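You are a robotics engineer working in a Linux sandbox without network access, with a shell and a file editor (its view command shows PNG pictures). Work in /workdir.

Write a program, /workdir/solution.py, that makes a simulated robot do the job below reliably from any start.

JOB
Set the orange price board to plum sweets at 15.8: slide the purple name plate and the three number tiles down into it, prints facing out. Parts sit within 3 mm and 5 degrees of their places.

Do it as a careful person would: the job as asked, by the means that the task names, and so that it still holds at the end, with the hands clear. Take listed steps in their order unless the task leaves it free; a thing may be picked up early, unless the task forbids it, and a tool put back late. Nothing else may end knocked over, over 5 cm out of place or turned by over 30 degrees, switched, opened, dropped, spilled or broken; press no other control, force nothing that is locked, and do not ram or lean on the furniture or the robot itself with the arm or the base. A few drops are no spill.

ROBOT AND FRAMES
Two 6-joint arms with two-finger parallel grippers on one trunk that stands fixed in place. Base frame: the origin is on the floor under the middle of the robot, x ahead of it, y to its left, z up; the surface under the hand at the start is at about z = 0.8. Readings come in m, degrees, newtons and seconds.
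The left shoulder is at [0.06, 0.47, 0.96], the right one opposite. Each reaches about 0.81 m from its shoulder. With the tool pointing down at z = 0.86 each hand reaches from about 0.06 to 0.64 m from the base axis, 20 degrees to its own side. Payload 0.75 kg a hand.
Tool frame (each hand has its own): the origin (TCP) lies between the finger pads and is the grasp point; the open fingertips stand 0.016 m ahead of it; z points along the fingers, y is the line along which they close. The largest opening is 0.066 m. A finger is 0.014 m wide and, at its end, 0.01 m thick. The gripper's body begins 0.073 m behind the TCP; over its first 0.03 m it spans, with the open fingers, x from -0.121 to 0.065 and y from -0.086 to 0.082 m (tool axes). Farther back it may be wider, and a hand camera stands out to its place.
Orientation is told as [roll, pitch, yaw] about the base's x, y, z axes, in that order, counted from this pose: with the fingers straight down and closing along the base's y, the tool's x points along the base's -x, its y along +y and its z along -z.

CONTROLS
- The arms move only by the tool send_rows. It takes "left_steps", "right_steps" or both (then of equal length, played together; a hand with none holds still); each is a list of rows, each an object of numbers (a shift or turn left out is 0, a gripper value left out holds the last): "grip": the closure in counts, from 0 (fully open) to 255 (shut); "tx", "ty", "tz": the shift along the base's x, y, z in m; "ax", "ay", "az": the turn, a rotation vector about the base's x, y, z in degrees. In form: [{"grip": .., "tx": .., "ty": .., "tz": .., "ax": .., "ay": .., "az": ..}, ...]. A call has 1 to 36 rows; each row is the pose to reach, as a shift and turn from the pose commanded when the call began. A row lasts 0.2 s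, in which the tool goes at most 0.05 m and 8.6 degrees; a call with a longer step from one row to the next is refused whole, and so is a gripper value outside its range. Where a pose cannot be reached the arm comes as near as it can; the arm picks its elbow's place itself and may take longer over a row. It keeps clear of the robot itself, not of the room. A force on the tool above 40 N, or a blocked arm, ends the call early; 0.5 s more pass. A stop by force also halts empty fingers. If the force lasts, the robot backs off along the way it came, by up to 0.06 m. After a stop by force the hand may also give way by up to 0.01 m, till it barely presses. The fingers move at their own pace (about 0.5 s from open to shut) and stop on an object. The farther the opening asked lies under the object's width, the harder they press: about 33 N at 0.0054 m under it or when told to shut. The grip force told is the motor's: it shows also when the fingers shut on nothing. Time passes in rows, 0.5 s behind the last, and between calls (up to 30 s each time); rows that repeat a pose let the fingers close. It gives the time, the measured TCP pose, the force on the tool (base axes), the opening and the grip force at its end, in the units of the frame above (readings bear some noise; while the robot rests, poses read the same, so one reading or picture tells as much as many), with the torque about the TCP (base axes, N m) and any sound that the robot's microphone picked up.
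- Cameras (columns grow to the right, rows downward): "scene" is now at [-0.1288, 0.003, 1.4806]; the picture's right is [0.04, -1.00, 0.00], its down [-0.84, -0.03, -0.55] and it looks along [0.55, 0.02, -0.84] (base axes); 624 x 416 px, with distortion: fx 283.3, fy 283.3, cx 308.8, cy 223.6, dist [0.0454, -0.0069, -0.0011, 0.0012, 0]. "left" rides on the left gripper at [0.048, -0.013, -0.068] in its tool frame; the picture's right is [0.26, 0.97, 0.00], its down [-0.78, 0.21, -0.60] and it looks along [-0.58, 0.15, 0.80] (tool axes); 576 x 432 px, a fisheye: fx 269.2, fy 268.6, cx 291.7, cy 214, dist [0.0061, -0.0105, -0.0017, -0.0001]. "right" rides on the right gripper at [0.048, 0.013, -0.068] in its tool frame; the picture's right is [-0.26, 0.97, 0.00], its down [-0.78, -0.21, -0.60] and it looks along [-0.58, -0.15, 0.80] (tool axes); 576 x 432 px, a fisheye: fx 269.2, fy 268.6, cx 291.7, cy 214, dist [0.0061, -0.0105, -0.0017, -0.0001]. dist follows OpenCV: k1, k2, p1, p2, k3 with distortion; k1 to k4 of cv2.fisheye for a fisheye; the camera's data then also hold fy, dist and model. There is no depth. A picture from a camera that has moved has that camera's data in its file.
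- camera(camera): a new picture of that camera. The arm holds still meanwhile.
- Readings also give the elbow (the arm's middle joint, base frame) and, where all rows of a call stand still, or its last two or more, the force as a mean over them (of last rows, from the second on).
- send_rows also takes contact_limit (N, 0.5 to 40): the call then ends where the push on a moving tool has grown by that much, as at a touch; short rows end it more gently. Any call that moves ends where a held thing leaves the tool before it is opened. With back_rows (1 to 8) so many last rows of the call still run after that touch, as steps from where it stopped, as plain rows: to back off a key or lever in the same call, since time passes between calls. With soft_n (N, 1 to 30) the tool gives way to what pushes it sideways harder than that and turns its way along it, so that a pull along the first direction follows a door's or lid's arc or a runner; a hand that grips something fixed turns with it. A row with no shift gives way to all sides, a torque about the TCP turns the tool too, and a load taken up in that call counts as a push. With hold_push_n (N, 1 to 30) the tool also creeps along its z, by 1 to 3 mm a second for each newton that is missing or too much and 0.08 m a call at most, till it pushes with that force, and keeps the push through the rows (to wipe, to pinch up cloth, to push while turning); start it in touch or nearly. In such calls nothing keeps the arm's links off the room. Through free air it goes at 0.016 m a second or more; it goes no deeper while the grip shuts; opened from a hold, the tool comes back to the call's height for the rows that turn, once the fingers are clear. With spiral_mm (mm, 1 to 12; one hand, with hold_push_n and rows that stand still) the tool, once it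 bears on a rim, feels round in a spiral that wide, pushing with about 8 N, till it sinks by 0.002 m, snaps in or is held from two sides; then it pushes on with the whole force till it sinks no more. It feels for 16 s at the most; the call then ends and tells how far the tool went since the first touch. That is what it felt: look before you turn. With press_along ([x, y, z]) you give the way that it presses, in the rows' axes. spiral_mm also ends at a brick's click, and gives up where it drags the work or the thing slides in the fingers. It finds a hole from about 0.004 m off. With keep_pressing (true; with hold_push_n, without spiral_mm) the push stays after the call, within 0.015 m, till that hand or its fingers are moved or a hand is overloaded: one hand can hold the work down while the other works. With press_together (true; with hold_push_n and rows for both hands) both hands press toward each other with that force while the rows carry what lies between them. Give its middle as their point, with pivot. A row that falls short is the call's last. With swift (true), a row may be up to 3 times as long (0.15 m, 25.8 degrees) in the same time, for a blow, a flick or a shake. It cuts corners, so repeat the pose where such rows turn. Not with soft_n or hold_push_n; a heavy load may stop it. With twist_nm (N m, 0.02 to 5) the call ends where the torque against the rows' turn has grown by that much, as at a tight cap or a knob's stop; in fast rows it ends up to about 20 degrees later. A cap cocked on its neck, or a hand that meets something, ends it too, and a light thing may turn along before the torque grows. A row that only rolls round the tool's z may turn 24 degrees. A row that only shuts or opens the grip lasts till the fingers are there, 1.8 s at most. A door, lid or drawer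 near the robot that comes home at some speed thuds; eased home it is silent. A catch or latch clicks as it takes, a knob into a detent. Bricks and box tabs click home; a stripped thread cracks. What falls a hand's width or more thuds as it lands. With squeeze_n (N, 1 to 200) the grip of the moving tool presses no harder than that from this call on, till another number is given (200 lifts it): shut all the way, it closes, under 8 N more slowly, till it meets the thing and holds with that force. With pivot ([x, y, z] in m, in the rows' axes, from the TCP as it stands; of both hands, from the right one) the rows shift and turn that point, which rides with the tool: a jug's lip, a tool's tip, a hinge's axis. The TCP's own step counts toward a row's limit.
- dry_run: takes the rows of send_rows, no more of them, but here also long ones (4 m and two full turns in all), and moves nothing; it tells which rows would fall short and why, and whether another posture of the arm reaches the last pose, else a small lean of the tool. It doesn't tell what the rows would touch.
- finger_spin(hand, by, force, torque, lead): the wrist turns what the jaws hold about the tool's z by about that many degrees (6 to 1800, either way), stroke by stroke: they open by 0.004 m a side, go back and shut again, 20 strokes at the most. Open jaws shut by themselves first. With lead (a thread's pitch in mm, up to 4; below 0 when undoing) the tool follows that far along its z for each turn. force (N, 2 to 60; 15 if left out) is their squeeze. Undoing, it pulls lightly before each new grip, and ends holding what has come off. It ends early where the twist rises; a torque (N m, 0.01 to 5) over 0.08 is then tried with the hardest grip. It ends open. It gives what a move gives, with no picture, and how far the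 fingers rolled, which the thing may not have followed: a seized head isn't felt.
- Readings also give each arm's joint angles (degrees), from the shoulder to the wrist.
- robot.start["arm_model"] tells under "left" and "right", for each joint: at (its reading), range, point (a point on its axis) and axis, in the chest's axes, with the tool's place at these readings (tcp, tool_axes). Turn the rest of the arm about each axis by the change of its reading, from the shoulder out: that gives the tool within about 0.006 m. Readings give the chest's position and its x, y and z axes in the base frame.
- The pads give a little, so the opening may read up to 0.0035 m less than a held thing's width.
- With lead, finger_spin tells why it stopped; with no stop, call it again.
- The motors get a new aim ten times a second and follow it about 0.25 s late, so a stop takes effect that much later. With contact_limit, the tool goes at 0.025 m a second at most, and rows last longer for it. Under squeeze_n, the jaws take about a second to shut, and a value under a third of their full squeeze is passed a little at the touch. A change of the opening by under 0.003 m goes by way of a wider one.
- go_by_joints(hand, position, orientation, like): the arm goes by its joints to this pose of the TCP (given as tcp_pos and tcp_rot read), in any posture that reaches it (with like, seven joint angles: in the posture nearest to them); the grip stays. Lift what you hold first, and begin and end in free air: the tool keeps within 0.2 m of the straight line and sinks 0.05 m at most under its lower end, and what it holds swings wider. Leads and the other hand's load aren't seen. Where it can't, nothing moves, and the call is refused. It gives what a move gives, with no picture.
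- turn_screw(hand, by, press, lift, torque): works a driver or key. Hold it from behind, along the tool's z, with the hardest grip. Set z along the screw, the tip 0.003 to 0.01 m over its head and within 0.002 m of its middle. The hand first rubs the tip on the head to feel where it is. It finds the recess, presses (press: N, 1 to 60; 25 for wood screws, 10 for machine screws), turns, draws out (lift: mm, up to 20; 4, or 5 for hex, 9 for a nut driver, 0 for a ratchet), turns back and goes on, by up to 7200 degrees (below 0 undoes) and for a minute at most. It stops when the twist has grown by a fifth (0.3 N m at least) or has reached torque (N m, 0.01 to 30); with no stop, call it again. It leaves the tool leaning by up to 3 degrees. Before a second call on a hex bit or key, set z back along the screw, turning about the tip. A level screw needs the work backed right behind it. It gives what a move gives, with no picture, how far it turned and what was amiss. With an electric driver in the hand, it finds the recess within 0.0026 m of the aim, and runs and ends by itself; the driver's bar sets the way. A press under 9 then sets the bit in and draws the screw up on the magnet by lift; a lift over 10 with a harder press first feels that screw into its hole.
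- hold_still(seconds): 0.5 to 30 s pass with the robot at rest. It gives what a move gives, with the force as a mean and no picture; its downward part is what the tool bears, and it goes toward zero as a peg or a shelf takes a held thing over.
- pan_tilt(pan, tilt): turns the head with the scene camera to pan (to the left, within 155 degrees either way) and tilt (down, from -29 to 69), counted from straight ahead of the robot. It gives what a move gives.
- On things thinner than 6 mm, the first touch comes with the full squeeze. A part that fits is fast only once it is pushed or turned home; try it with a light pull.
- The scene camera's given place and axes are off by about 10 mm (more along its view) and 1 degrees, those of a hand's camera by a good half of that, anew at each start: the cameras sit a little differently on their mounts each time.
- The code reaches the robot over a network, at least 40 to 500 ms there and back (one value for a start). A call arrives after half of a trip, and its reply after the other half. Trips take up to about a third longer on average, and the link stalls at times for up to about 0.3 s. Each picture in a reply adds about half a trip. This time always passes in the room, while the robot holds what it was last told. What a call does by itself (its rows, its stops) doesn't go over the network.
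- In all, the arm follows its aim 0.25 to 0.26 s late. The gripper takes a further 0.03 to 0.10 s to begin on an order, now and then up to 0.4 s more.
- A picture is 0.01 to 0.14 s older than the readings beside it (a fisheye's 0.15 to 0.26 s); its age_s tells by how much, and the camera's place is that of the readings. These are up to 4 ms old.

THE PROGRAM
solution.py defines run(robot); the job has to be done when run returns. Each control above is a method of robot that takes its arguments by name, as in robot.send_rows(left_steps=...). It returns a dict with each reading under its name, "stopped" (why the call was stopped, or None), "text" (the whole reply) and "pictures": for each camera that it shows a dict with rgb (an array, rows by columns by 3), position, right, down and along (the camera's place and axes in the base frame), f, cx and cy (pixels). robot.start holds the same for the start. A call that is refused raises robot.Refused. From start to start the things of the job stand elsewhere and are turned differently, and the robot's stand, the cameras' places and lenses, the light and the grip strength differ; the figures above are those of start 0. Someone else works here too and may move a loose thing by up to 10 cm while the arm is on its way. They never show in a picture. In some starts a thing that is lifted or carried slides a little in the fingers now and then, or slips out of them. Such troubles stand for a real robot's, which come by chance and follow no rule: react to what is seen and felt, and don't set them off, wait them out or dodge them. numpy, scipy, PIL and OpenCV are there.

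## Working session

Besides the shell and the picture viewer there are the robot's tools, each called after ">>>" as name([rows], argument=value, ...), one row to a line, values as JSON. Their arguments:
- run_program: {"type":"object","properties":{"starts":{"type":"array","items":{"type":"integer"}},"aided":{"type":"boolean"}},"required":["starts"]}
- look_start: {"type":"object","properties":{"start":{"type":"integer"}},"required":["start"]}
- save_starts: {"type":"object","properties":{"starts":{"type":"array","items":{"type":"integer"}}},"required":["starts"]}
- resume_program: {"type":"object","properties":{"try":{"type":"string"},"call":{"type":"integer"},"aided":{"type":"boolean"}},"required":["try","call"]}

Start 0 reads:
clock: 0.0
left_tcp_pos: [0.3562, 0.3684, 1.0962]
left_tcp_rot: [0.4, 1.0, -0.2]
left_ft_force: [-0.2, -0.3, 0.2]
left_ft_torque: [-0.02, 0.02, 0.01]
left_grip_width: 0.0662
left_finger_force: 0.1
left_joint angles: [19.0, -7.8, 0.0, 91.9, 0.0, 96.9, 18.8]
left_elbow: [0.0773, 0.4634, 1.2657]
right_tcp_pos: [0.287, 0.0042, 1.0148]
right_tcp_rot: [-1.2, 0.6, 0.5]
right_ft_force: [0.0, -0.7, -0.5]
right_ft_torque: [-0.02, 0.02, -0.02]
right_grip_width: 0.066
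right_finger_force: 0.1
right_joint angles: [64.4, 39.5, 0.0, 38.9, 0.1, 103.0, 63.8]
right_elbow: [0.1636, -0.2563, 1.1553]
chest position: [-0.0001, 0.0, 0.96]
chest axes: [[1.0, -0.0002, 0.0], [0.0002, 1.0, 0.0], [0.0, 0.0, 1.0]]
head pan, tilt: [2.2, 56.9]
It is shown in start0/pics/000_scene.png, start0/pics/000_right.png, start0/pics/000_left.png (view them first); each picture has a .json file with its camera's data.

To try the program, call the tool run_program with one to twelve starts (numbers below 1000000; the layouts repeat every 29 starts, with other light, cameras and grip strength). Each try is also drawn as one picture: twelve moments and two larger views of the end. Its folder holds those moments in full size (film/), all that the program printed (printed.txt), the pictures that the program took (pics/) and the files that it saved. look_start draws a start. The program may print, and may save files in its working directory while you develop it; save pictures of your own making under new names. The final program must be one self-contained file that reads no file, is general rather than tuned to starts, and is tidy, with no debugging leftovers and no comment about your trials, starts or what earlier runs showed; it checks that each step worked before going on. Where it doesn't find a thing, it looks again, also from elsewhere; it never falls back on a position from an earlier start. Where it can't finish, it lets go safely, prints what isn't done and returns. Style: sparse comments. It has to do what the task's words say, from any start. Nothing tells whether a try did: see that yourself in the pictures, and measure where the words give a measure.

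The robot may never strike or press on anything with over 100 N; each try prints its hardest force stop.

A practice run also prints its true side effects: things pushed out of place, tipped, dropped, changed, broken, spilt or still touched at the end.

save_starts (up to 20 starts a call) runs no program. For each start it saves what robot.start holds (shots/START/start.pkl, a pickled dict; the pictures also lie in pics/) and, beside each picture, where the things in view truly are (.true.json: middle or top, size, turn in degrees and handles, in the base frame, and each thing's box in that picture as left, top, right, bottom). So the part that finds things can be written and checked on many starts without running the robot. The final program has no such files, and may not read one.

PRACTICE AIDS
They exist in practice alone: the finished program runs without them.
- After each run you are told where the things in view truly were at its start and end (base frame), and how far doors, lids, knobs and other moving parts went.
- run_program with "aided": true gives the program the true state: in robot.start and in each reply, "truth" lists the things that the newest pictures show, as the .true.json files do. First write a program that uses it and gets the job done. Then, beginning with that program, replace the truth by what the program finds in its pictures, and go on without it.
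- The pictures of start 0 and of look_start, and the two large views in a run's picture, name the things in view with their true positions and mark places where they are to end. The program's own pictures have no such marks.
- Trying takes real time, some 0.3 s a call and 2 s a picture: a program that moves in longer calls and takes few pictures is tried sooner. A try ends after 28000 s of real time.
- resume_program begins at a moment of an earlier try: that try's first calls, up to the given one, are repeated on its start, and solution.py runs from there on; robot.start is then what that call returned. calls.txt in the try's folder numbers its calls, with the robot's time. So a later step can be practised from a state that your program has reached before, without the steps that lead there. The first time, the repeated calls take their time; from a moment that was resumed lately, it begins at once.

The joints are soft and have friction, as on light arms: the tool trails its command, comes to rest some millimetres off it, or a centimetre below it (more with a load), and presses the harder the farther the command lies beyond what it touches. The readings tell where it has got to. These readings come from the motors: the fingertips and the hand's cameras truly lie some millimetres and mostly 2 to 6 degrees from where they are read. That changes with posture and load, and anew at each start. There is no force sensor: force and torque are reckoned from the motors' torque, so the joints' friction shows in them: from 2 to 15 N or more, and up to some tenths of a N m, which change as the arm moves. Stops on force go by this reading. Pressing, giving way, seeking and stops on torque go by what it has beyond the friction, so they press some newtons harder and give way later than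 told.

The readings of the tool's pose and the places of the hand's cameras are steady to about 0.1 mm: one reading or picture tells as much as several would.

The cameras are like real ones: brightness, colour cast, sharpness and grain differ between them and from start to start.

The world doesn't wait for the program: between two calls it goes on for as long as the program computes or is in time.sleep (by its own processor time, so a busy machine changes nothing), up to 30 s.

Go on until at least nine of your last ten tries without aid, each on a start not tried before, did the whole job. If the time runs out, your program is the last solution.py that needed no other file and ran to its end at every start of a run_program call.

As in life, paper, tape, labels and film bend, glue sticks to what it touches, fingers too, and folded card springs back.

```bash
cd /workdir; ls -laR . | head -50; for f in start0/pics/*.json; do echo $f; cat $f; echo; done; nproc; free -g; python3 -c "import cv2, numpy, scipy, PIL, sys; print(cv2.__version__, numpy.__version__, scipy.__version__, PIL.__version__, sys.version)"
```

```text
.:
total 16
drwxr-xr-x  4 agent agent 4096 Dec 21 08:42 .
drwxr-xr-x 22 root  root  4096 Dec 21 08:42 ..
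drwxr-xr-x  2 agent agent 4096 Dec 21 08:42 pics
drwxr-xr-x  3 agent agent 4096 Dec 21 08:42 start0

./pics:
total 8
drwxr-xr-x 2 agent agent 4096 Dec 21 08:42 .
drwxr-xr-x 4 agent agent 4096 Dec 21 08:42 ..

./start0:
total 12
drwxr-xr-x 3 agent agent 4096 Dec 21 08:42 .
drwxr-xr-x 4 agent agent 4096 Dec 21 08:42 ..
drwxr-xr-x 2 agent agent 4096 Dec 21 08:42 pics

./start0/pics:
total 956
drwxr-xr-x 2 agent agent   4096 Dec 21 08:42 .
drwxr-xr-x 3 agent agent   4096 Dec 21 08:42 ..
-rw-r--r-- 1 agent agent    275 Jan  1  1970 000_left.json
-rw-r--r-- 1 agent agent 298988 Jan  1  1970 000_left.png
-rw-r--r-- 1 agent agent    276 Jan  1  1970 000_right.json
-rw-r--r-- 1 agent agent 324114 Jan  1  1970 000_right.png
-rw-r--r-- 1 agent agent    277 Jan  1  1970 000_scene.json
-rw-r--r-- 1 agent agent 331607 Jan  1  1970 000_scene.png
start0/pics/000_left.json
{"position": [0.3102, 0.3553, 1.1645], "right": [-0.2533, 0.9673, 0.0098], "down": [0.7856, 0.1998, 0.5856], "along": [0.5646, 0.156, -0.8106], "f": 269.2, "cx": 291.7, "cy": 214.0, "fy": 268.6, "dist": [0.0061, -0.0105, -0.0017, -0.0001], "model": "fisheye", "age_s": 0.225}
start0/pics/000_right.json
{"position": [0.2392, 0.0167, 1.0825], "right": [0.247, 0.9688, -0.023], "down": [0.7832, -0.1855, 0.5935], "along": [0.5707, -0.1645, -0.8045], "f": 269.2, "cx": 291.7, "cy": 214.0, "fy": 268.6, "dist": [0.0061, -0.0105, -0.0017, -0.0001], "model": "fisheye", "age_s": 0.169}
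start0/pics/000_scene.json
{"position": [-0.1288, 0.003, 1.4806], "right": [0.0379, -0.9993, 0.0], "down": [-0.8373, -0.0317, -0.5458], "along": [0.5454, 0.0207, -0.8379], "f": 283.3, "cx": 308.8, "cy": 223.6, "fy": 283.3, "dist": [0.0454, -0.0069, -0.0011, 0.0012, 0], "model": "radial", "age_s": 0.022}
2
               total        used        free      shared  buff/cache   available
Mem:               3           0           3           0           0           3
Swap:              0           0           0
4.12.0 2.3.5 1.16.1 12.3.0 3.13.15 (main, Aug  5 2026, 12:25:43) [GCC 15.3.0]
```

View /workdir/start0/pics/000_scene.png

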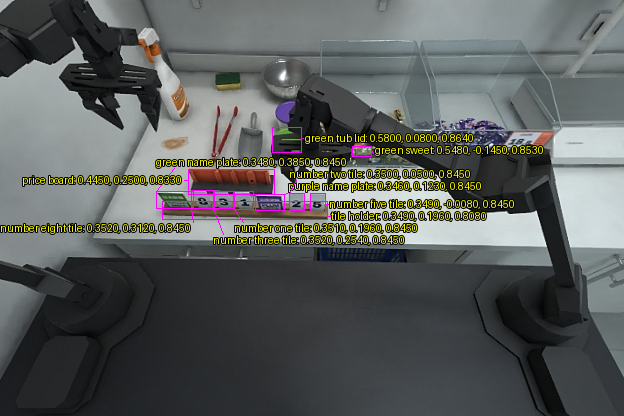

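View /workdir/start0/pics/000_right.png

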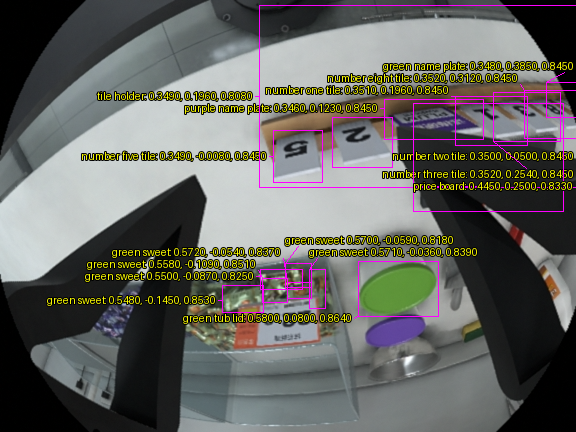

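View /workdir/start0/pics/000_left.png

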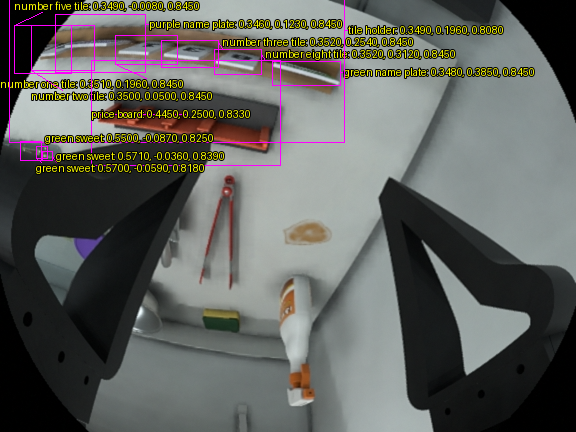

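>>> save_starts(starts=[0,1,2,3,4,5,6,7,8,9,10,11,12,13,14,15,16,17,18,19])

```text
shots/0: start.pkl, pics/000_scene.true.json, pics/000_right.true.json, pics/000_left.true.json
shots/1: start.pkl, pics/000_scene.true.json, pics/000_right.true.json, pics/000_left.true.json
shots/2: start.pkl, pics/000_scene.true.json, pics/000_right.true.json, pics/000_left.true.json
shots/3: start.pkl, pics/000_scene.true.json, pics/000_right.true.json, pics/000_left.true.json
shots/4: start.pkl, pics/000_scene.true.json, pics/000_right.true.json, pics/000_left.true.json
shots/5: start.pkl, pics/000_scene.true.json, pics/000_right.true.json, pics/000_left.true.json
shots/6: start.pkl, pics/000_scene.true.json, pics/000_right.true.json, pics/000_left.true.json
shots/7: start.pkl, pics/000_scene.true.json, pics/000_right.true.json, pics/000_left.true.json
shots/8: start.pkl, pics/000_scene.true.json, pics/000_right.true.json, pics/000_left.true.json
shots/9: start.pkl, pics/000_scene.true.json, pics/000_right.true.json, pics/000_left.true.json
shots/10: start.pkl, pics/000_scene.true.json, pics/000_right.true.json, pics/000_left.true.json
shots/11: start.pkl, pics/000_scene.true.json, pics/000_right.true.json, pics/000_left.true.json
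shots/12: start.pkl, pics/000_scene.true.json, pics/000_right.true.json, pics/000_left.true.json
shots/13: start.pkl, pics/000_scene.true.json, pics/000_right.true.json, pics/000_left.true.json
shots/14: start.pkl, pics/000_scene.true.json, pics/000_right.true.json, pics/000_left.true.json
shots/15: start.pkl, pics/000_scene.true.json, pics/000_right.true.json, pics/000_left.true.json
shots/16: start.pkl, pics/000_scene.true.json, pics/000_right.true.json, pics/000_left.true.json
shots/17: start.pkl, pics/000_scene.true.json, pics/000_right.true.json, pics/000_left.true.json
shots/18: start.pkl, pics/000_scene.true.json, pics/000_right.true.json, pics/000_left.true.json
shots/19: start.pkl, pics/000_scene.true.json, pics/000_right.true.json, pics/000_left.true.json
```

>>> look_start(start=1)

```text
clock: 0.0
left_tcp_pos: [0.2772, 0.3149, 1.1427]
left_tcp_rot: [0.5, 0.7, -0.1]
left_ft_force: [0.5, -0.2, -0.3]
left_ft_torque: [-0.02, 0.01, 0.01]
left_grip_width: 0.066
left_finger_force: 0.0
left_joint angles: [35.5, -15.0, 0.0, 90.1, 0.0, 105.8, 35.4]
left_elbow: [0.043, 0.4821, 1.2629]
right_tcp_pos: [0.2872, 0.0012, 1.015]
right_tcp_rot: [-1.2, 0.6, 0.5]
right_ft_force: [0.5, 1.0, 1.1]
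right_ft_torque: [-0.04, -0.04, -0.01]
right_grip_width: 0.0658
right_finger_force: 0.0
right_joint angles: [64.3, 38.5, 0.0, 40.6, 0.1, 102.3, 63.7]
right_elbow: [0.1621, -0.2604, 1.1583]
chest position: [-0.0, 0.0001, 0.96]
chest axes: [[1.0, -0.0002, 0.0], [0.0002, 1.0, 0.0], [0.0, 0.0, 1.0]]
head pan, tilt: [20.9, 39.1]
pictures: runs/002_start1/pics/000_scene.png, runs/002_start1/pics/000_right.png, runs/002_start1/pics/000_left.png
```

```bash
cd /workdir; ls -R shots/0 runs; cat shots/0/pics/000_scene.true.json; echo; python3 -c "
import pickle
s=pickle.load(open('shots/0/start.pkl','rb'))
for k,v in s.items():
    if k=='pictures':
        for c,p in v.items():
            print(c,{kk:(vv.shape if kk=='rgb' else vv) for kk,vv in p.items()})
    else: print(k,':',v)
"
```

```text
runs:
002_start1

runs/002_start1:
pics

runs/002_start1/pics:
000_left.json
000_left.png
000_right.json
000_right.png
000_scene.json
000_scene.png

shots/0:
pics
start.pkl

shots/0/pics:
000_left.json
000_left.png
000_left.true.json
000_right.json
000_right.png
000_right.true.json
000_scene.json
000_scene.png
000_scene.true.json
{"time_s": 0.0, "things": [{"name": "purple name plate", "centre": [0.346, 0.123, 0.845], "size": [0.07, 0.004, 0.08], "yaw": -91.0, "tilt": 3, "foot_top_z": [0.805, 0.885], "box": [255, 194, 284, 210]}, {"name": "number one tile", "centre": [0.351, 0.196, 0.845], "size": [0.04, 0.004, 0.08], "yaw": -91.0, "tilt": 3, "foot_top_z": [0.805, 0.885], "box": [234, 191, 253, 209]}, {"name": "number five tile", "centre": [0.349, -0.008, 0.845], "size": [0.04, 0.004, 0.08], "yaw": -91.0, "tilt": 3, "foot_top_z": [0.805, 0.885], "box": [310, 193, 325, 211]}, {"name": "number eight tile", "centre": [0.352, 0.312, 0.845], "size": [0.04, 0.004, 0.08], "yaw": -91.0, "tilt":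 3, "foot_top_z": [0.805, 0.885], "box": [191, 190, 214, 208]}, {"name": "number two tile", "centre": [0.35, 0.05, 0.845], "size": [0.04, 0.004, 0.08], "yaw": -91.0, "tilt": 3, "foot_top_z": [0.805, 0.885], "box": [289, 193, 304, 210]}, {"name": "green name plate", "centre": [0.348, 0.385, 0.845], "size": [0.07, 0.004, 0.08], "yaw": -91.0, "tilt": 3, "foot_top_z": [0.805, 0.885], "box": [156, 191, 193, 208]}, {"name": "number three tile", "centre": [0.352, 0.254, 0.845], "size": [0.04, 0.004, 0.08], "yaw": -91.0, "tilt": 3, "foot_top_z": [0.805, 0.885], "box": [213, 191, 233, 208]}, {"name": "tile holder", "centre": [0.349, 0.196, 0.808], "size": [0.47, 0.044, 0.016], "yaw": -91.0, "tilt": 0, "foot_top_z": [0.8, 0.816], "box": [162, 201, 327, 219]}, {"name": "price board", "centre": [0.445, 0.25, 0.833], "size": [0.244, 0.072, 0.066], "yaw": -90.0, "tilt": 0, "foot_top_z": [0.8, 0.866], "box": [188, 169, 274, 194]}, {"name": "green tub lid", "centre": [0.58, 0.08, 0.864], "size": [0.116, 0.116, 0.01], "yaw": -90.0, "tilt": 0, "foot_top_z": [0.859, 0.869], "box": [272, 127, 301, 152]}, {"name": "green sweet", "centre": [0.571, -0.036, 0.839], "size": [0.025, 0.064, 0.013], "yaw": 54.0, "tilt": 44, "foot_top_z": [0.811, 0.866]}, {"name": "green sweet", "centre": [0.55, -0.087, 0.825], "size": [0.025, 0.064, 0.013], "yaw": -1.0, "tilt": 25, "foot_top_z": [0.813, 0.837]}, {"name": "green sweet", "centre": [0.558, -0.109, 0.851], "size": [0.025, 0.064, 0.013], "yaw": -124.0, "tilt": 54, "foot_top_z": [0.824, 0.877]}, {"name": "green sweet", "centre": [0.572, -0.054, 0.837], "size": [0.025, 0.064, 0.013], "yaw": 171.0, "tilt": 43, "foot_top_z": [0.81, 0.863]}, {"name": "green sweet", "centre": [0.548, -0.145, 0.853], "size": [0.025, 0.064, 0.013], "yaw": -168.0, "tilt": 123, "foot_top_z":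 [0.835, 0.871], "box": [352, 146, 371, 156]}, {"name": "green sweet", "centre": [0.57, -0.059, 0.818], "size": [0.025, 0.064, 0.013], "yaw": 98.0, "tilt": 27, "foot_top_z": [0.799, 0.836]}]}
stopped : None
text : clock: 0.0
left_tcp_pos: [0.3562, 0.3684, 1.0962]
left_tcp_rot: [0.4, 1.0, -0.2]
left_ft_force: [-0.2, -0.3, 0.2]
left_ft_torque: [-0.02, 0.02, 0.01]
left_grip_width: 0.0662
left_finger_force: 0.1
left_joint angles: [19.0, -7.8, 0.0, 91.9, 0.0, 96.9, 18.8]
left_elbow: [0.0773, 0.4634, 1.2657]
right_tcp_pos: [0.287, 0.0042, 1.0148]
right_tcp_rot: [-1.2, 0.6, 0.5]
right_ft_force: [0.0, -0.7, -0.5]
right_ft_torque: [-0.02, 0.02, -0.02]
right_grip_width: 0.066
right_finger_force: 0.1
right_joint angles: [64.4, 39.5, 0.0, 38.9, 0.1, 103.0, 63.8]
right_elbow: [0.1636, -0.2563, 1.1553]
chest position: [-0.0001, 0.0, 0.96]
chest axes: [[1.0, -0.0002, 0.0], [0.0002, 1.0, 0.0], [0.0, 0.0, 1.0]]
head pan, tilt: [2.2, 56.9]
clock : 0.0
left_tcp_pos : [0.3562, 0.3684, 1.0962]
left_tcp_rot : [0.4, 1.0, -0.2]
left_ft_force : [-0.2, -0.3, 0.2]
left_ft_torque : [-0.02, 0.02, 0.01]
left_grip_width : 0.0662
left_finger_force : 0.1
left_joint angles : [19.0, -7.8, 0.0, 91.9, 0.0, 96.9, 18.8]
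left_elbow : [0.0773, 0.4634, 1.2657]
right_tcp_pos : [0.287, 0.0042, 1.0148]
right_tcp_rot : [-1.2, 0.6, 0.5]
right_ft_force : [0.0, -0.7, -0.5]
right_ft_torque : [-0.02, 0.02, -0.02]
right_grip_width : 0.066
right_finger_force : 0.1
right_joint angles : [64.4, 39.5, 0.0, 38.9, 0.1, 103.0, 63.8]
right_elbow : [0.1636, -0.2563, 1.1553]
chest position : [-0.0001, 0.0, 0.96]
chest axes : [[1.0, -0.0002, 0.0], [0.0002, 1.0, 0.0], [0.0, 0.0, 1.0]]
head pan, tilt : [2.2, 56.9]
scene {'position': array([-0.1288,  0.003 ,  1.4806]), 'right': array([ 0.0379, -0.9993,  0.    ]), 'down': array([-0.8373, -0.0317, -0.5458]), 'along': array([ 0.5454,  0.0207, -0.8379]), 'f': 283.3, 'cx': 308.8, 'cy': 223.6, 'fy': 283.3, 'dist': array([ 0.0454, -0.0069, -0.0011,  0.0012,  0.    ]), 'model': 'radial', 'age_s': 0.022, 'rgb': (416, 624, 3)}
right {'position': array([0.2392, 0.0167, 1.0825]), 'right': array([ 0.247 ,  0.9688, -0.023 ]), 'down': array([ 0.7832, -0.1855,  0.5935]), 'along': array([ 0.5707, -0.1645, -0.8045]), 'f': 269.2, 'cx': 291.7, 'cy': 214.0, 'fy': 268.6, 'dist': array([ 0.0061, -0.0105, -0.0017, -0.0001]), 'model': 'fisheye', 'age_s': 0.169, 'rgb': (432, 576, 3)}
left {'position': array([0.3102, 0.3553, 1.1645]), 'right': array([-0.2533,  0.9673,  0.0098]), 'down': array([0.7856, 0.1998, 0.5856]), 'along': array([ 0.5646,  0.156 , -0.8106]), 'f': 269.2, 'cx': 291.7, 'cy': 214.0, 'fy': 268.6, 'dist': array([ 0.0061, -0.0105, -0.0017, -0.0001]), 'model': 'fisheye', 'age_s': 0.225, 'rgb': (432, 576, 3)}
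arm_model : {'left': {'at': [18.96, -7.76, 0.0, 91.91, -0.03, 96.94, 18.77], 'range': [[-175.0, 175.0], [-104.0, 70.0], [0.0, 0.0], [2.0, 178.0], [-175.0, 175.0], [-105.0, 126.0], [-175.0, 175.0]], 'point': [[0.06, 0.47, -0.048], [0.06, 0.47, 0.0], [0.06, 0.47, 0.0], [0.0775, 0.464, 0.3053], [0.2657, 0.3993, 0.3257], [0.3597, 0.367, 0.3359], [0.3579, 0.3677, 0.2312]], 'axis': [[0.0, 0.0, -1.0], [0.3249, 0.9457, 0.0], [0.0, 0.0, 0.0], [0.3249, 0.9457, 0.0], [-0.9408, 0.3232, -0.1019], [0.3249, 0.9458, 0.0005], [0.0178, -0.0067, 0.9998]], 'slides': [False, False, False, False, False, False, False], 'tcp': [0.3562, 0.3683, 0.1362], 'tool_axes': [[-0.9999, 0.0025, 0.0171], [0.0026, 1.0, 0.0066], [-0.017, 0.0067, -0.9998]]}, 'right': {'at': [64.4, 39.46, 0.0, 38.87, 0.06, 103.02, 63.82], 'range': [[-175.0, 175.0], [-104.0, 70.0], [0.0, 0.0], [2.0, 178.0], [-175.0, 175.0], [-105.0, 126.0], [-175.0, 175.0]], 'point': [[0.06, -0.47, -0.0481], [0.06, -0.47, 0.0], [0.06, -0.47, 0.0], [0.1623, -0.2566, 0.1938], [0.2469, -0.08, 0.2342], [0.2892, 0.0084, 0.2544], [0.288, 0.0062, 0.1497]], 'axis': [[0.0, 0.0, 1.0], [-0.9018, 0.4321, 0.0], [0.0, 0.0, 0.0], [-0.9018, 0.4321, 0.0], [0.4232, 0.8832, 0.2022], [-0.9019, 0.4319, 0.0011], [-0.0112, -0.0208, -0.9997]], 'slides': [False, False, False, False, False, False, False], 'tcp': [0.287, 0.0042, 0.0548], 'tool_axes': [[-0.9999, -0.0095, 0.0106], [-0.0097, 0.9997, -0.0207], [-0.0104, -0.0208, -0.9997]]}}
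```

View /workdir/runs/002_start1/pics/000_scene.png

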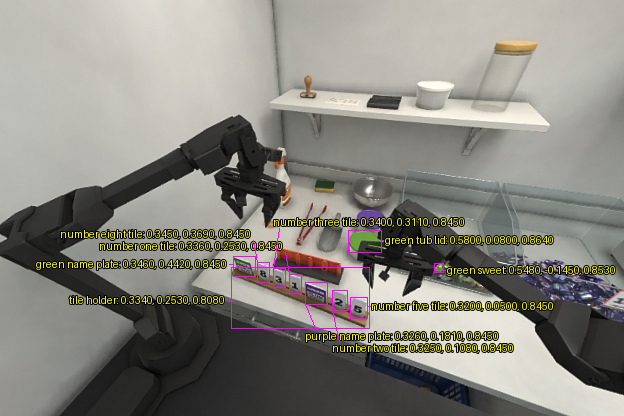

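>>> save_starts(starts=[20,21,22,23,24,25,26,27,28])

```text
shots/20: start.pkl, pics/000_scene.true.json, pics/000_right.true.json, pics/000_left.true.json
shots/21: start.pkl, pics/000_scene.true.json, pics/000_right.true.json, pics/000_left.true.json
shots/22: start.pkl, pics/000_scene.true.json, pics/000_right.true.json, pics/000_left.true.json
shots/23: start.pkl, pics/000_scene.true.json, pics/000_right.true.json, pics/000_left.true.json
shots/24: start.pkl, pics/000_scene.true.json, pics/000_right.true.json, pics/000_left.true.json
shots/25: start.pkl, pics/000_scene.true.json, pics/000_right.true.json, pics/000_left.true.json
shots/26: start.pkl, pics/000_scene.true.json, pics/000_right.true.json, pics/000_left.true.json
shots/27: start.pkl, pics/000_scene.true.json, pics/000_right.true.json, pics/000_left.true.json
shots/28: start.pkl, pics/000_scene.true.json, pics/000_right.true.json, pics/000_left.true.json
```

```bash
cd /workdir; cat > /tmp/lay.py <<'E'
import json,pickle,glob,numpy as np
for s in range(29):
    T={}
    for f in glob.glob(f'shots/{s}/pics/*.true.json'):
        for t in json.load(open(f))['things']:
            T[t['name']]=t
    st=pickle.load(open(f'shots/{s}/start.pkl','rb'))
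    parts=sorted([t for n,t in T.items() if 'tile' in n and 'holder' not in n or 'plate' in n],key=lambda t:-t['centre'][1])
    b=T.get('price board');h=T.get('tile holder')
    print(s,'B',b and (b['centre'],b['yaw']),'H',h and (h['centre'],h['yaw']),[ (t['name'].replace('number ','').replace(' tile','').replace(' name plate',''),t['tilt']) for t in parts],st['left_tcp_pos'],st['right_tcp_pos'],st['head pan, tilt'], st['chest position'])
E
python3 /tmp/lay.py
python3 - <<'E'
import pickle,cv2
s=pickle.load(open('/workdir/shots/0/start.pkl','rb'))
im=s['pictures']['scene']['rgb'][150:235,140:345]
cv2.imwrite('/tmp/a.png',cv2.resize(im[...,::-1],None,fx=6,fy=6,interpolation=cv2.INTER_CUBIC))
im=s['pictures']['left']['rgb']
cv2.imwrite('/tmp/b.png',cv2.resize(im[...,::-1],None,fx=2,fy=2,interpolation=cv2.INTER_CUBIC))
E
```

```text
0 B ([0.445, 0.25, 0.833], -90.0) H ([0.349, 0.196, 0.808], -91.0) [('green', 3), ('eight', 3), ('three', 3), ('one', 3), ('purple', 3), ('two', 3), ('five', 3)] [0.3562, 0.3684, 1.0962] [0.287, 0.0042, 1.0148] [2.2, 56.9] [-0.0001, 0.0, 0.96]
1 B None H ([0.334, 0.253, 0.808], -94.0) [('green', 3), ('eight', 3), ('three', 3), ('one', 3), ('purple', 3), ('two', 3), ('five', 3)] [0.2772, 0.3149, 1.1427] [0.2872, 0.0012, 1.015] [20.9, 39.1] [-0.0, 0.0001, 0.96]
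2 B None H None [('green', 3), ('eight', 3), ('one', 3), ('purple', 3), ('five', 3)] [0.3588, 0.4362, 1.1215] [0.3951, -0.471, 1.0343] [-1.9, 48.6] [-0.0, -0.0001, 0.9599]
3 B ([0.395, 0.25, 0.833], -90.0) H ([0.294, 0.253, 0.808], -90.0) [('green', 3), ('eight', 3), ('three', 3), ('one', 3), ('purple', 3), ('five', 3)] [0.3033, 0.3468, 1.0935] [0.3946, -0.4709, 1.0345] [8.2, 44.3] [0.0001, 0.0001, 0.9599]
4 B None H ([0.346, 0.226, 0.808], -89.0) [('green', 3), ('eight', 3), ('three', 3), ('one', 3), ('purple', 3), ('five', 3)] [0.2732, 0.3686, 1.1213] [0.3946, -0.4707, 1.0339] [26.4, 46.3] [0.0001, -0.0001, 0.96]
5 B ([0.395, 0.25, 0.833], -90.0) H ([0.246, 0.213, 0.808], -89.0) [('green', 3), ('eight', 3), ('three', 3), ('one', 3), ('purple', 3), ('two', 3), ('five', 3)] [0.3149, 0.4104, 1.0661] [0.2864, 0.016, 1.015] [30.0, 50.9] [0.0, -0.0001, 0.96]
6 B ([0.445, 0.3, 0.833], -90.0) H ([0.319, 0.236, 0.808], -97.0) [('green', 3), ('eight', 3), ('three', 3), ('one', 3), ('purple', 3), ('five', 3)] [0.2974, 0.4283, 1.1423] [0.3949, -0.4703, 1.0341] [37.6, 57.6] [0.0001, 0.0001, 0.9601]
7 B ([0.445, 0.25, 0.833], -90.0) H ([0.344, 0.146, 0.808], -90.0) [('green', 3), ('eight', 3), ('three', 3), ('one', 3), ('purple', 3), ('two', 3), ('five', 3)] [0.331, 0.2562, 1.091] [0.2871, -0.0013, 1.0145] [12.2, 53.9] [-0.0001, -0.0001, 0.96]
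8 B ([0.445, 0.3, 0.833], -90.0) H ([0.303, 0.247, 0.808], -89.0) [('green', 3), ('eight', 3), ('three', 3), ('one', 3), ('purple', 3), ('two', 3), ('five', 3)] [0.3191, 0.3517, 1.0422] [0.2871, 0.0198, 1.0165] [32.9, 49.4] [0.0, 0.0, 0.96]
9 B ([0.445, 0.25, 0.833], -90.0) H ([0.308, 0.193, 0.808], -86.0) [('green', 3), ('eight', 3), ('three', 3), ('one', 3), ('purple', 3), ('five', 3)] [0.334, 0.395, 1.0571] [0.3946, -0.4703, 1.0343] [28.5, 48.9] [0.0, 0.0001, 0.9599]
10 B ([0.445, 0.25, 0.833], -90.0) H ([0.358, 0.174, 0.808], -92.0) [('green', 3), ('eight', 3), ('three', 3), ('one', 3), ('purple', 3), ('two', 3), ('five', 3)] [0.345, 0.3299, 1.077] [0.2875, 0.0, 1.0504] [12.2, 40.3] [-0.0001, 0.0, 0.96]
11 B ([0.395, 0.35, 0.833], -90.0) H ([0.311, 0.259, 0.808], -88.0) [('green', 3), ('eight', 3), ('three', 3), ('one', 3), ('purple', 3), ('five', 3)] [0.355, 0.4679, 1.1167] [0.3947, -0.4694, 1.0344] [12.1, 46.6] [0.0002, 0.0, 0.9599]
12 B ([0.395, 0.3, 0.833], -90.0) H None [('green', 3), ('eight', 3), ('three', 3), ('one', 3), ('purple', 3), ('five', 3)] [0.3716, 0.4239, 1.0659] [0.3951, -0.4703, 1.0345] [16.2, 58.4] [0.0, 0.0, 0.9599]
13 B ([0.495, 0.25, 0.833], -90.0) H ([0.399, 0.196, 0.808], -89.0) [('green', 3), ('eight', 3), ('three', 3), ('one', 3), ('purple', 3), ('two', 3), ('five', 3)] [0.3747, 0.3372, 1.0927] [0.3513, -0.0135, 1.0147] [21.9, 43.4] [0.0001, 0.0, 0.9601]
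14 B ([0.445, 0.25, 0.833], -90.0) H ([0.315, 0.21, 0.808], -87.0) [('green', 3), ('eight', 3), ('three', 3), ('one', 3), ('purple', 3), ('two', 3), ('five', 3)] [0.3924, 0.4538, 1.113] [0.2863, 0.0212, 1.0146] [14.6, 51.9] [-0.0001, -0.0001, 0.96]
15 B ([0.495, 0.25, 0.833], -90.0) H ([0.397, 0.153, 0.808], -95.0) [('green', 3), ('eight', 3), ('three', 3), ('one', 3), ('purple', 3), ('two', 3), ('five', 3)] [0.2827, 0.2131, 1.1268] [0.2874, -0.0183, 1.0725] [18.8, 54.0] [0.0001, 0.0, 0.96]
16 B None H None [('green', 3), ('eight', 3), ('three', 3), ('one', 3), ('purple', 3), ('five', 3)] [0.2887, 0.4059, 1.1403] [0.3947, -0.469, 1.0343] [24.6, 53.3] [-0.0002, 0.0002, 0.9602]
17 B None H ([0.29, 0.203, 0.808], -91.0) [('green', 3), ('eight', 3), ('three', 3), ('one', 3), ('purple', 3), ('two', 3), ('five', 3)] [0.3293, 0.4163, 1.1376] [0.2869, 0.0027, 1.0146] [15.3, 54.7] [-0.0001, 0.0, 0.96]
18 B ([0.445, 0.25, 0.833], -90.0) H ([0.335, 0.171, 0.808], -97.0) [('green', 3), ('eight', 3), ('three', 3), ('one', 3), ('purple', 3), ('two', 3), ('five', 3)] [0.367, 0.4736, 1.0714] [0.2871, -0.0034, 1.0151] [22.4, 49.0] [0.0, 0.0001, 0.9599]
19 B ([0.445, 0.25, 0.833], -90.0) H ([0.325, 0.164, 0.808], -82.0) [('green', 3), ('eight', 3), ('three', 3), ('one', 3), ('purple', 3), ('two', 3), ('five', 3)] [0.3449, 0.3595, 1.137] [0.2862, -0.0296, 1.0457] [13.1, 54.1] [-0.0001, 0.0002, 0.96]
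20 B ([0.495, 0.25, 0.833], -90.0) H ([0.39, 0.191, 0.808], -90.0) [('green', 3), ('eight', 3), ('three', 3), ('one', 3), ('purple', 3), ('two', 3), ('five', 3)] [0.3169, 0.3563, 1.1013] [0.2867, 0.0125, 1.0144] [-2.8, 41.5] [0.0001, -0.0, 0.9601]
21 B ([0.445, 0.25, 0.833], -90.0) H ([0.34, 0.252, 0.808], -85.0) [('green', 3), ('eight', 3), ('three', 3), ('one', 3), ('purple', 3), ('two', 3), ('five', 3)] [0.3538, 0.3823, 1.0487] [0.2871, 0.008, 1.0146] [28.6, 47.8] [-0.0, -0.0002, 0.96]
22 B None H None [('green', 3), ('eight', 3), ('three', 3), ('one', 3), ('purple', 3), ('five', 3)] [0.3238, 0.4979, 1.1125] [0.3944, -0.4708, 1.034] [15.3, 57.3] [-0.0, 0.0002, 0.9599]
23 B None H ([0.287, 0.226, 0.808], -92.0) [('green', 3), ('eight', 3), ('one', 3), ('purple', 3), ('two', 3), ('five', 3)] [0.2891, 0.4207, 1.1491] [0.287, 0.0002, 1.0145] [39.5, 47.3] [0.0001, -0.0001, 0.9601]
24 B ([0.395, 0.25, 0.833], -90.0) H ([0.259, 0.219, 0.808], -89.0) [('green', 3), ('eight', 3), ('three', 3), ('one', 3), ('purple', 3), ('two', 3), ('five', 3)] [0.303, 0.3489, 1.0826] [0.2869, 0.0141, 1.0141] [21.1, 54.7] [-0.0001, -0.0001, 0.9601]
25 B ([0.445, 0.25, 0.833], -90.0) H ([0.316, 0.228, 0.808], -89.0) [('green', 3), ('eight', 3), ('three', 3), ('one', 3), ('purple', 3), ('two', 3), ('five', 3)] [0.3033, 0.4706, 1.0405] [0.287, 0.0068, 1.015] [6.0, 45.5] [-0.0001, -0.0, 0.96]
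26 B ([0.495, 0.25, 0.833], -90.0) H ([0.381, 0.172, 0.808], -93.0) [('green', 3), ('eight', 3), ('three', 3), ('one', 3), ('purple', 3), ('two', 3), ('five', 3)] [0.3067, 0.3264, 1.074] [0.2862, -0.0355, 1.0809] [5.3, 55.6] [0.0001, 0.0001, 0.9602]
27 B ([0.445, 0.25, 0.833], -90.0) H ([0.329, 0.189, 0.808], -93.0) [('green', 3), ('eight', 3), ('three', 3), ('one', 3), ('purple', 3), ('two', 3), ('five', 3)] [0.3222, 0.3514, 1.0469] [0.2866, 0.0007, 1.0146] [23.1, 53.3] [-0.0002, 0.0001, 0.9602]
28 B ([0.545, 0.25, 0.833], -90.0) H ([0.438, 0.203, 0.808], -94.0) [('green', 3), ('eight', 3), ('three', 3), ('one', 3), ('purple', 3), ('two', 3), ('five', 3)] [0.4305, 0.4173, 1.0421] [0.351, -0.0157, 1.0141] [10.7, 45.7] [0.0, -0.0001, 0.96]
```

View /tmp/a.png

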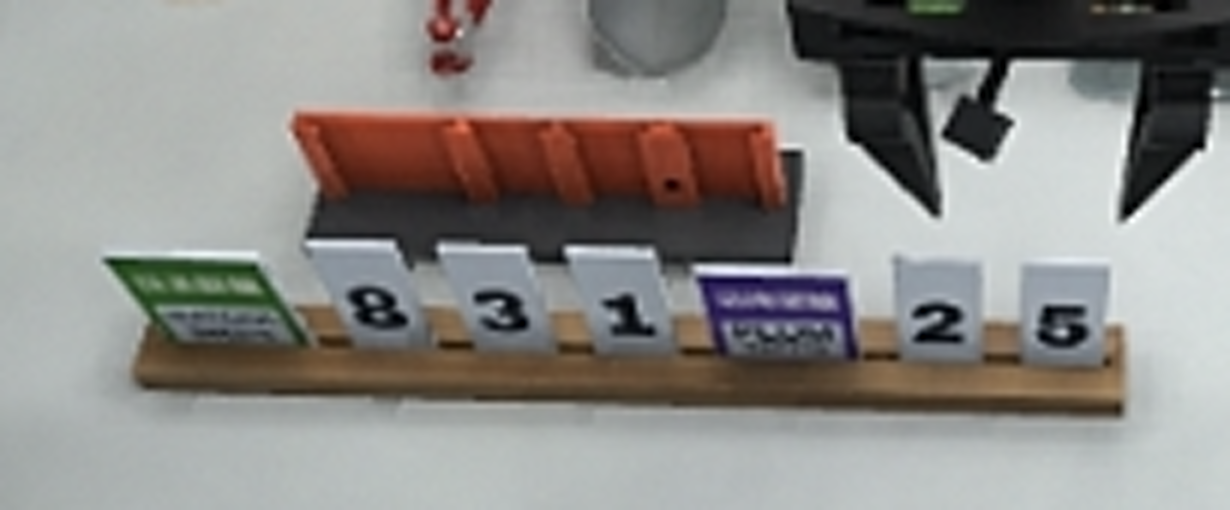

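View /tmp/b.png

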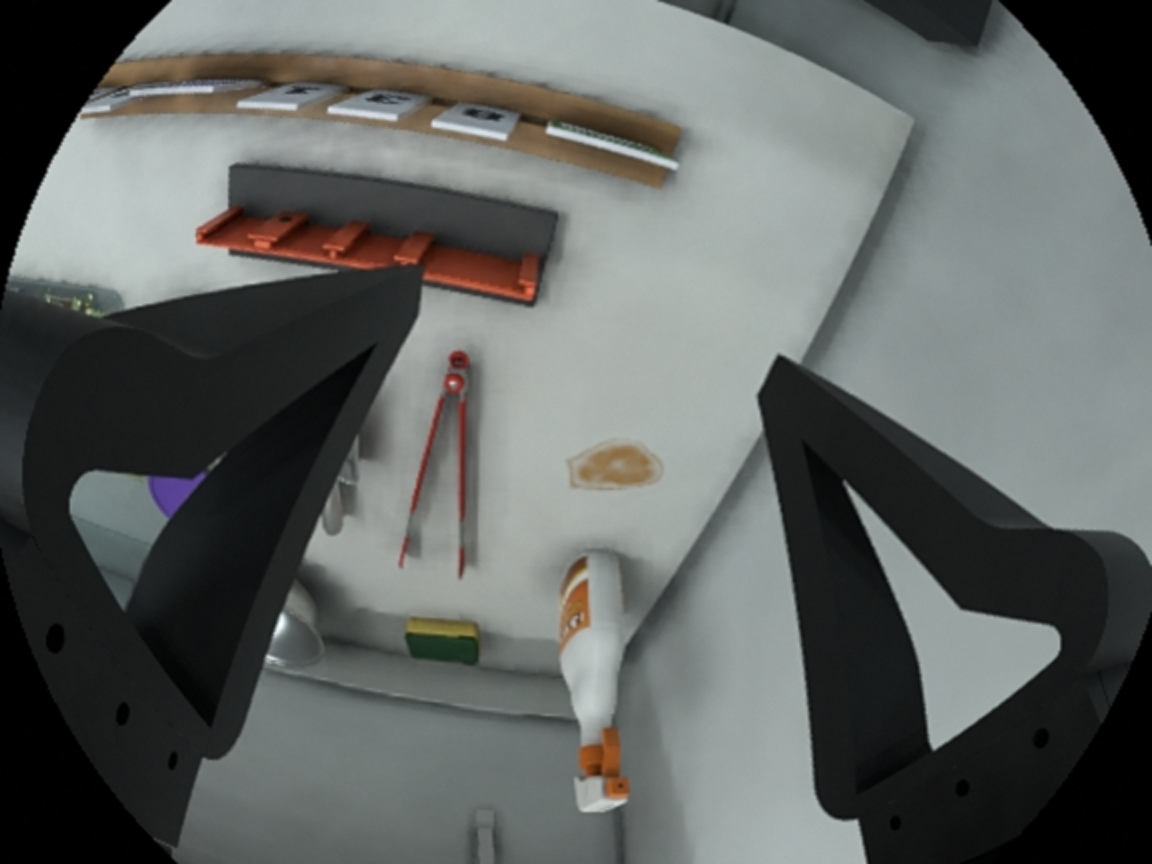

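```bash
cd /workdir; python3 - <<'E'
import pickle,cv2,numpy as np
for n,rng in enumerate([range(0,9),range(9,18),range(18,27)]):
    ims=[]
    for i in rng:
        s=pickle.load(open(f'/workdir/shots/{i}/start.pkl','rb'))
        im=s['pictures']['scene']['rgb'][...,::-1].copy()
        cv2.putText(im,str(i),(5,25),0,0.8,(0,255,255),2)
        ims.append(im)
    cv2.imwrite(f'/tmp/m{n}.png',np.vstack([np.hstack(ims[i:i+3]) for i in (0,3,6)]))
E
```

```text
(no output)
```

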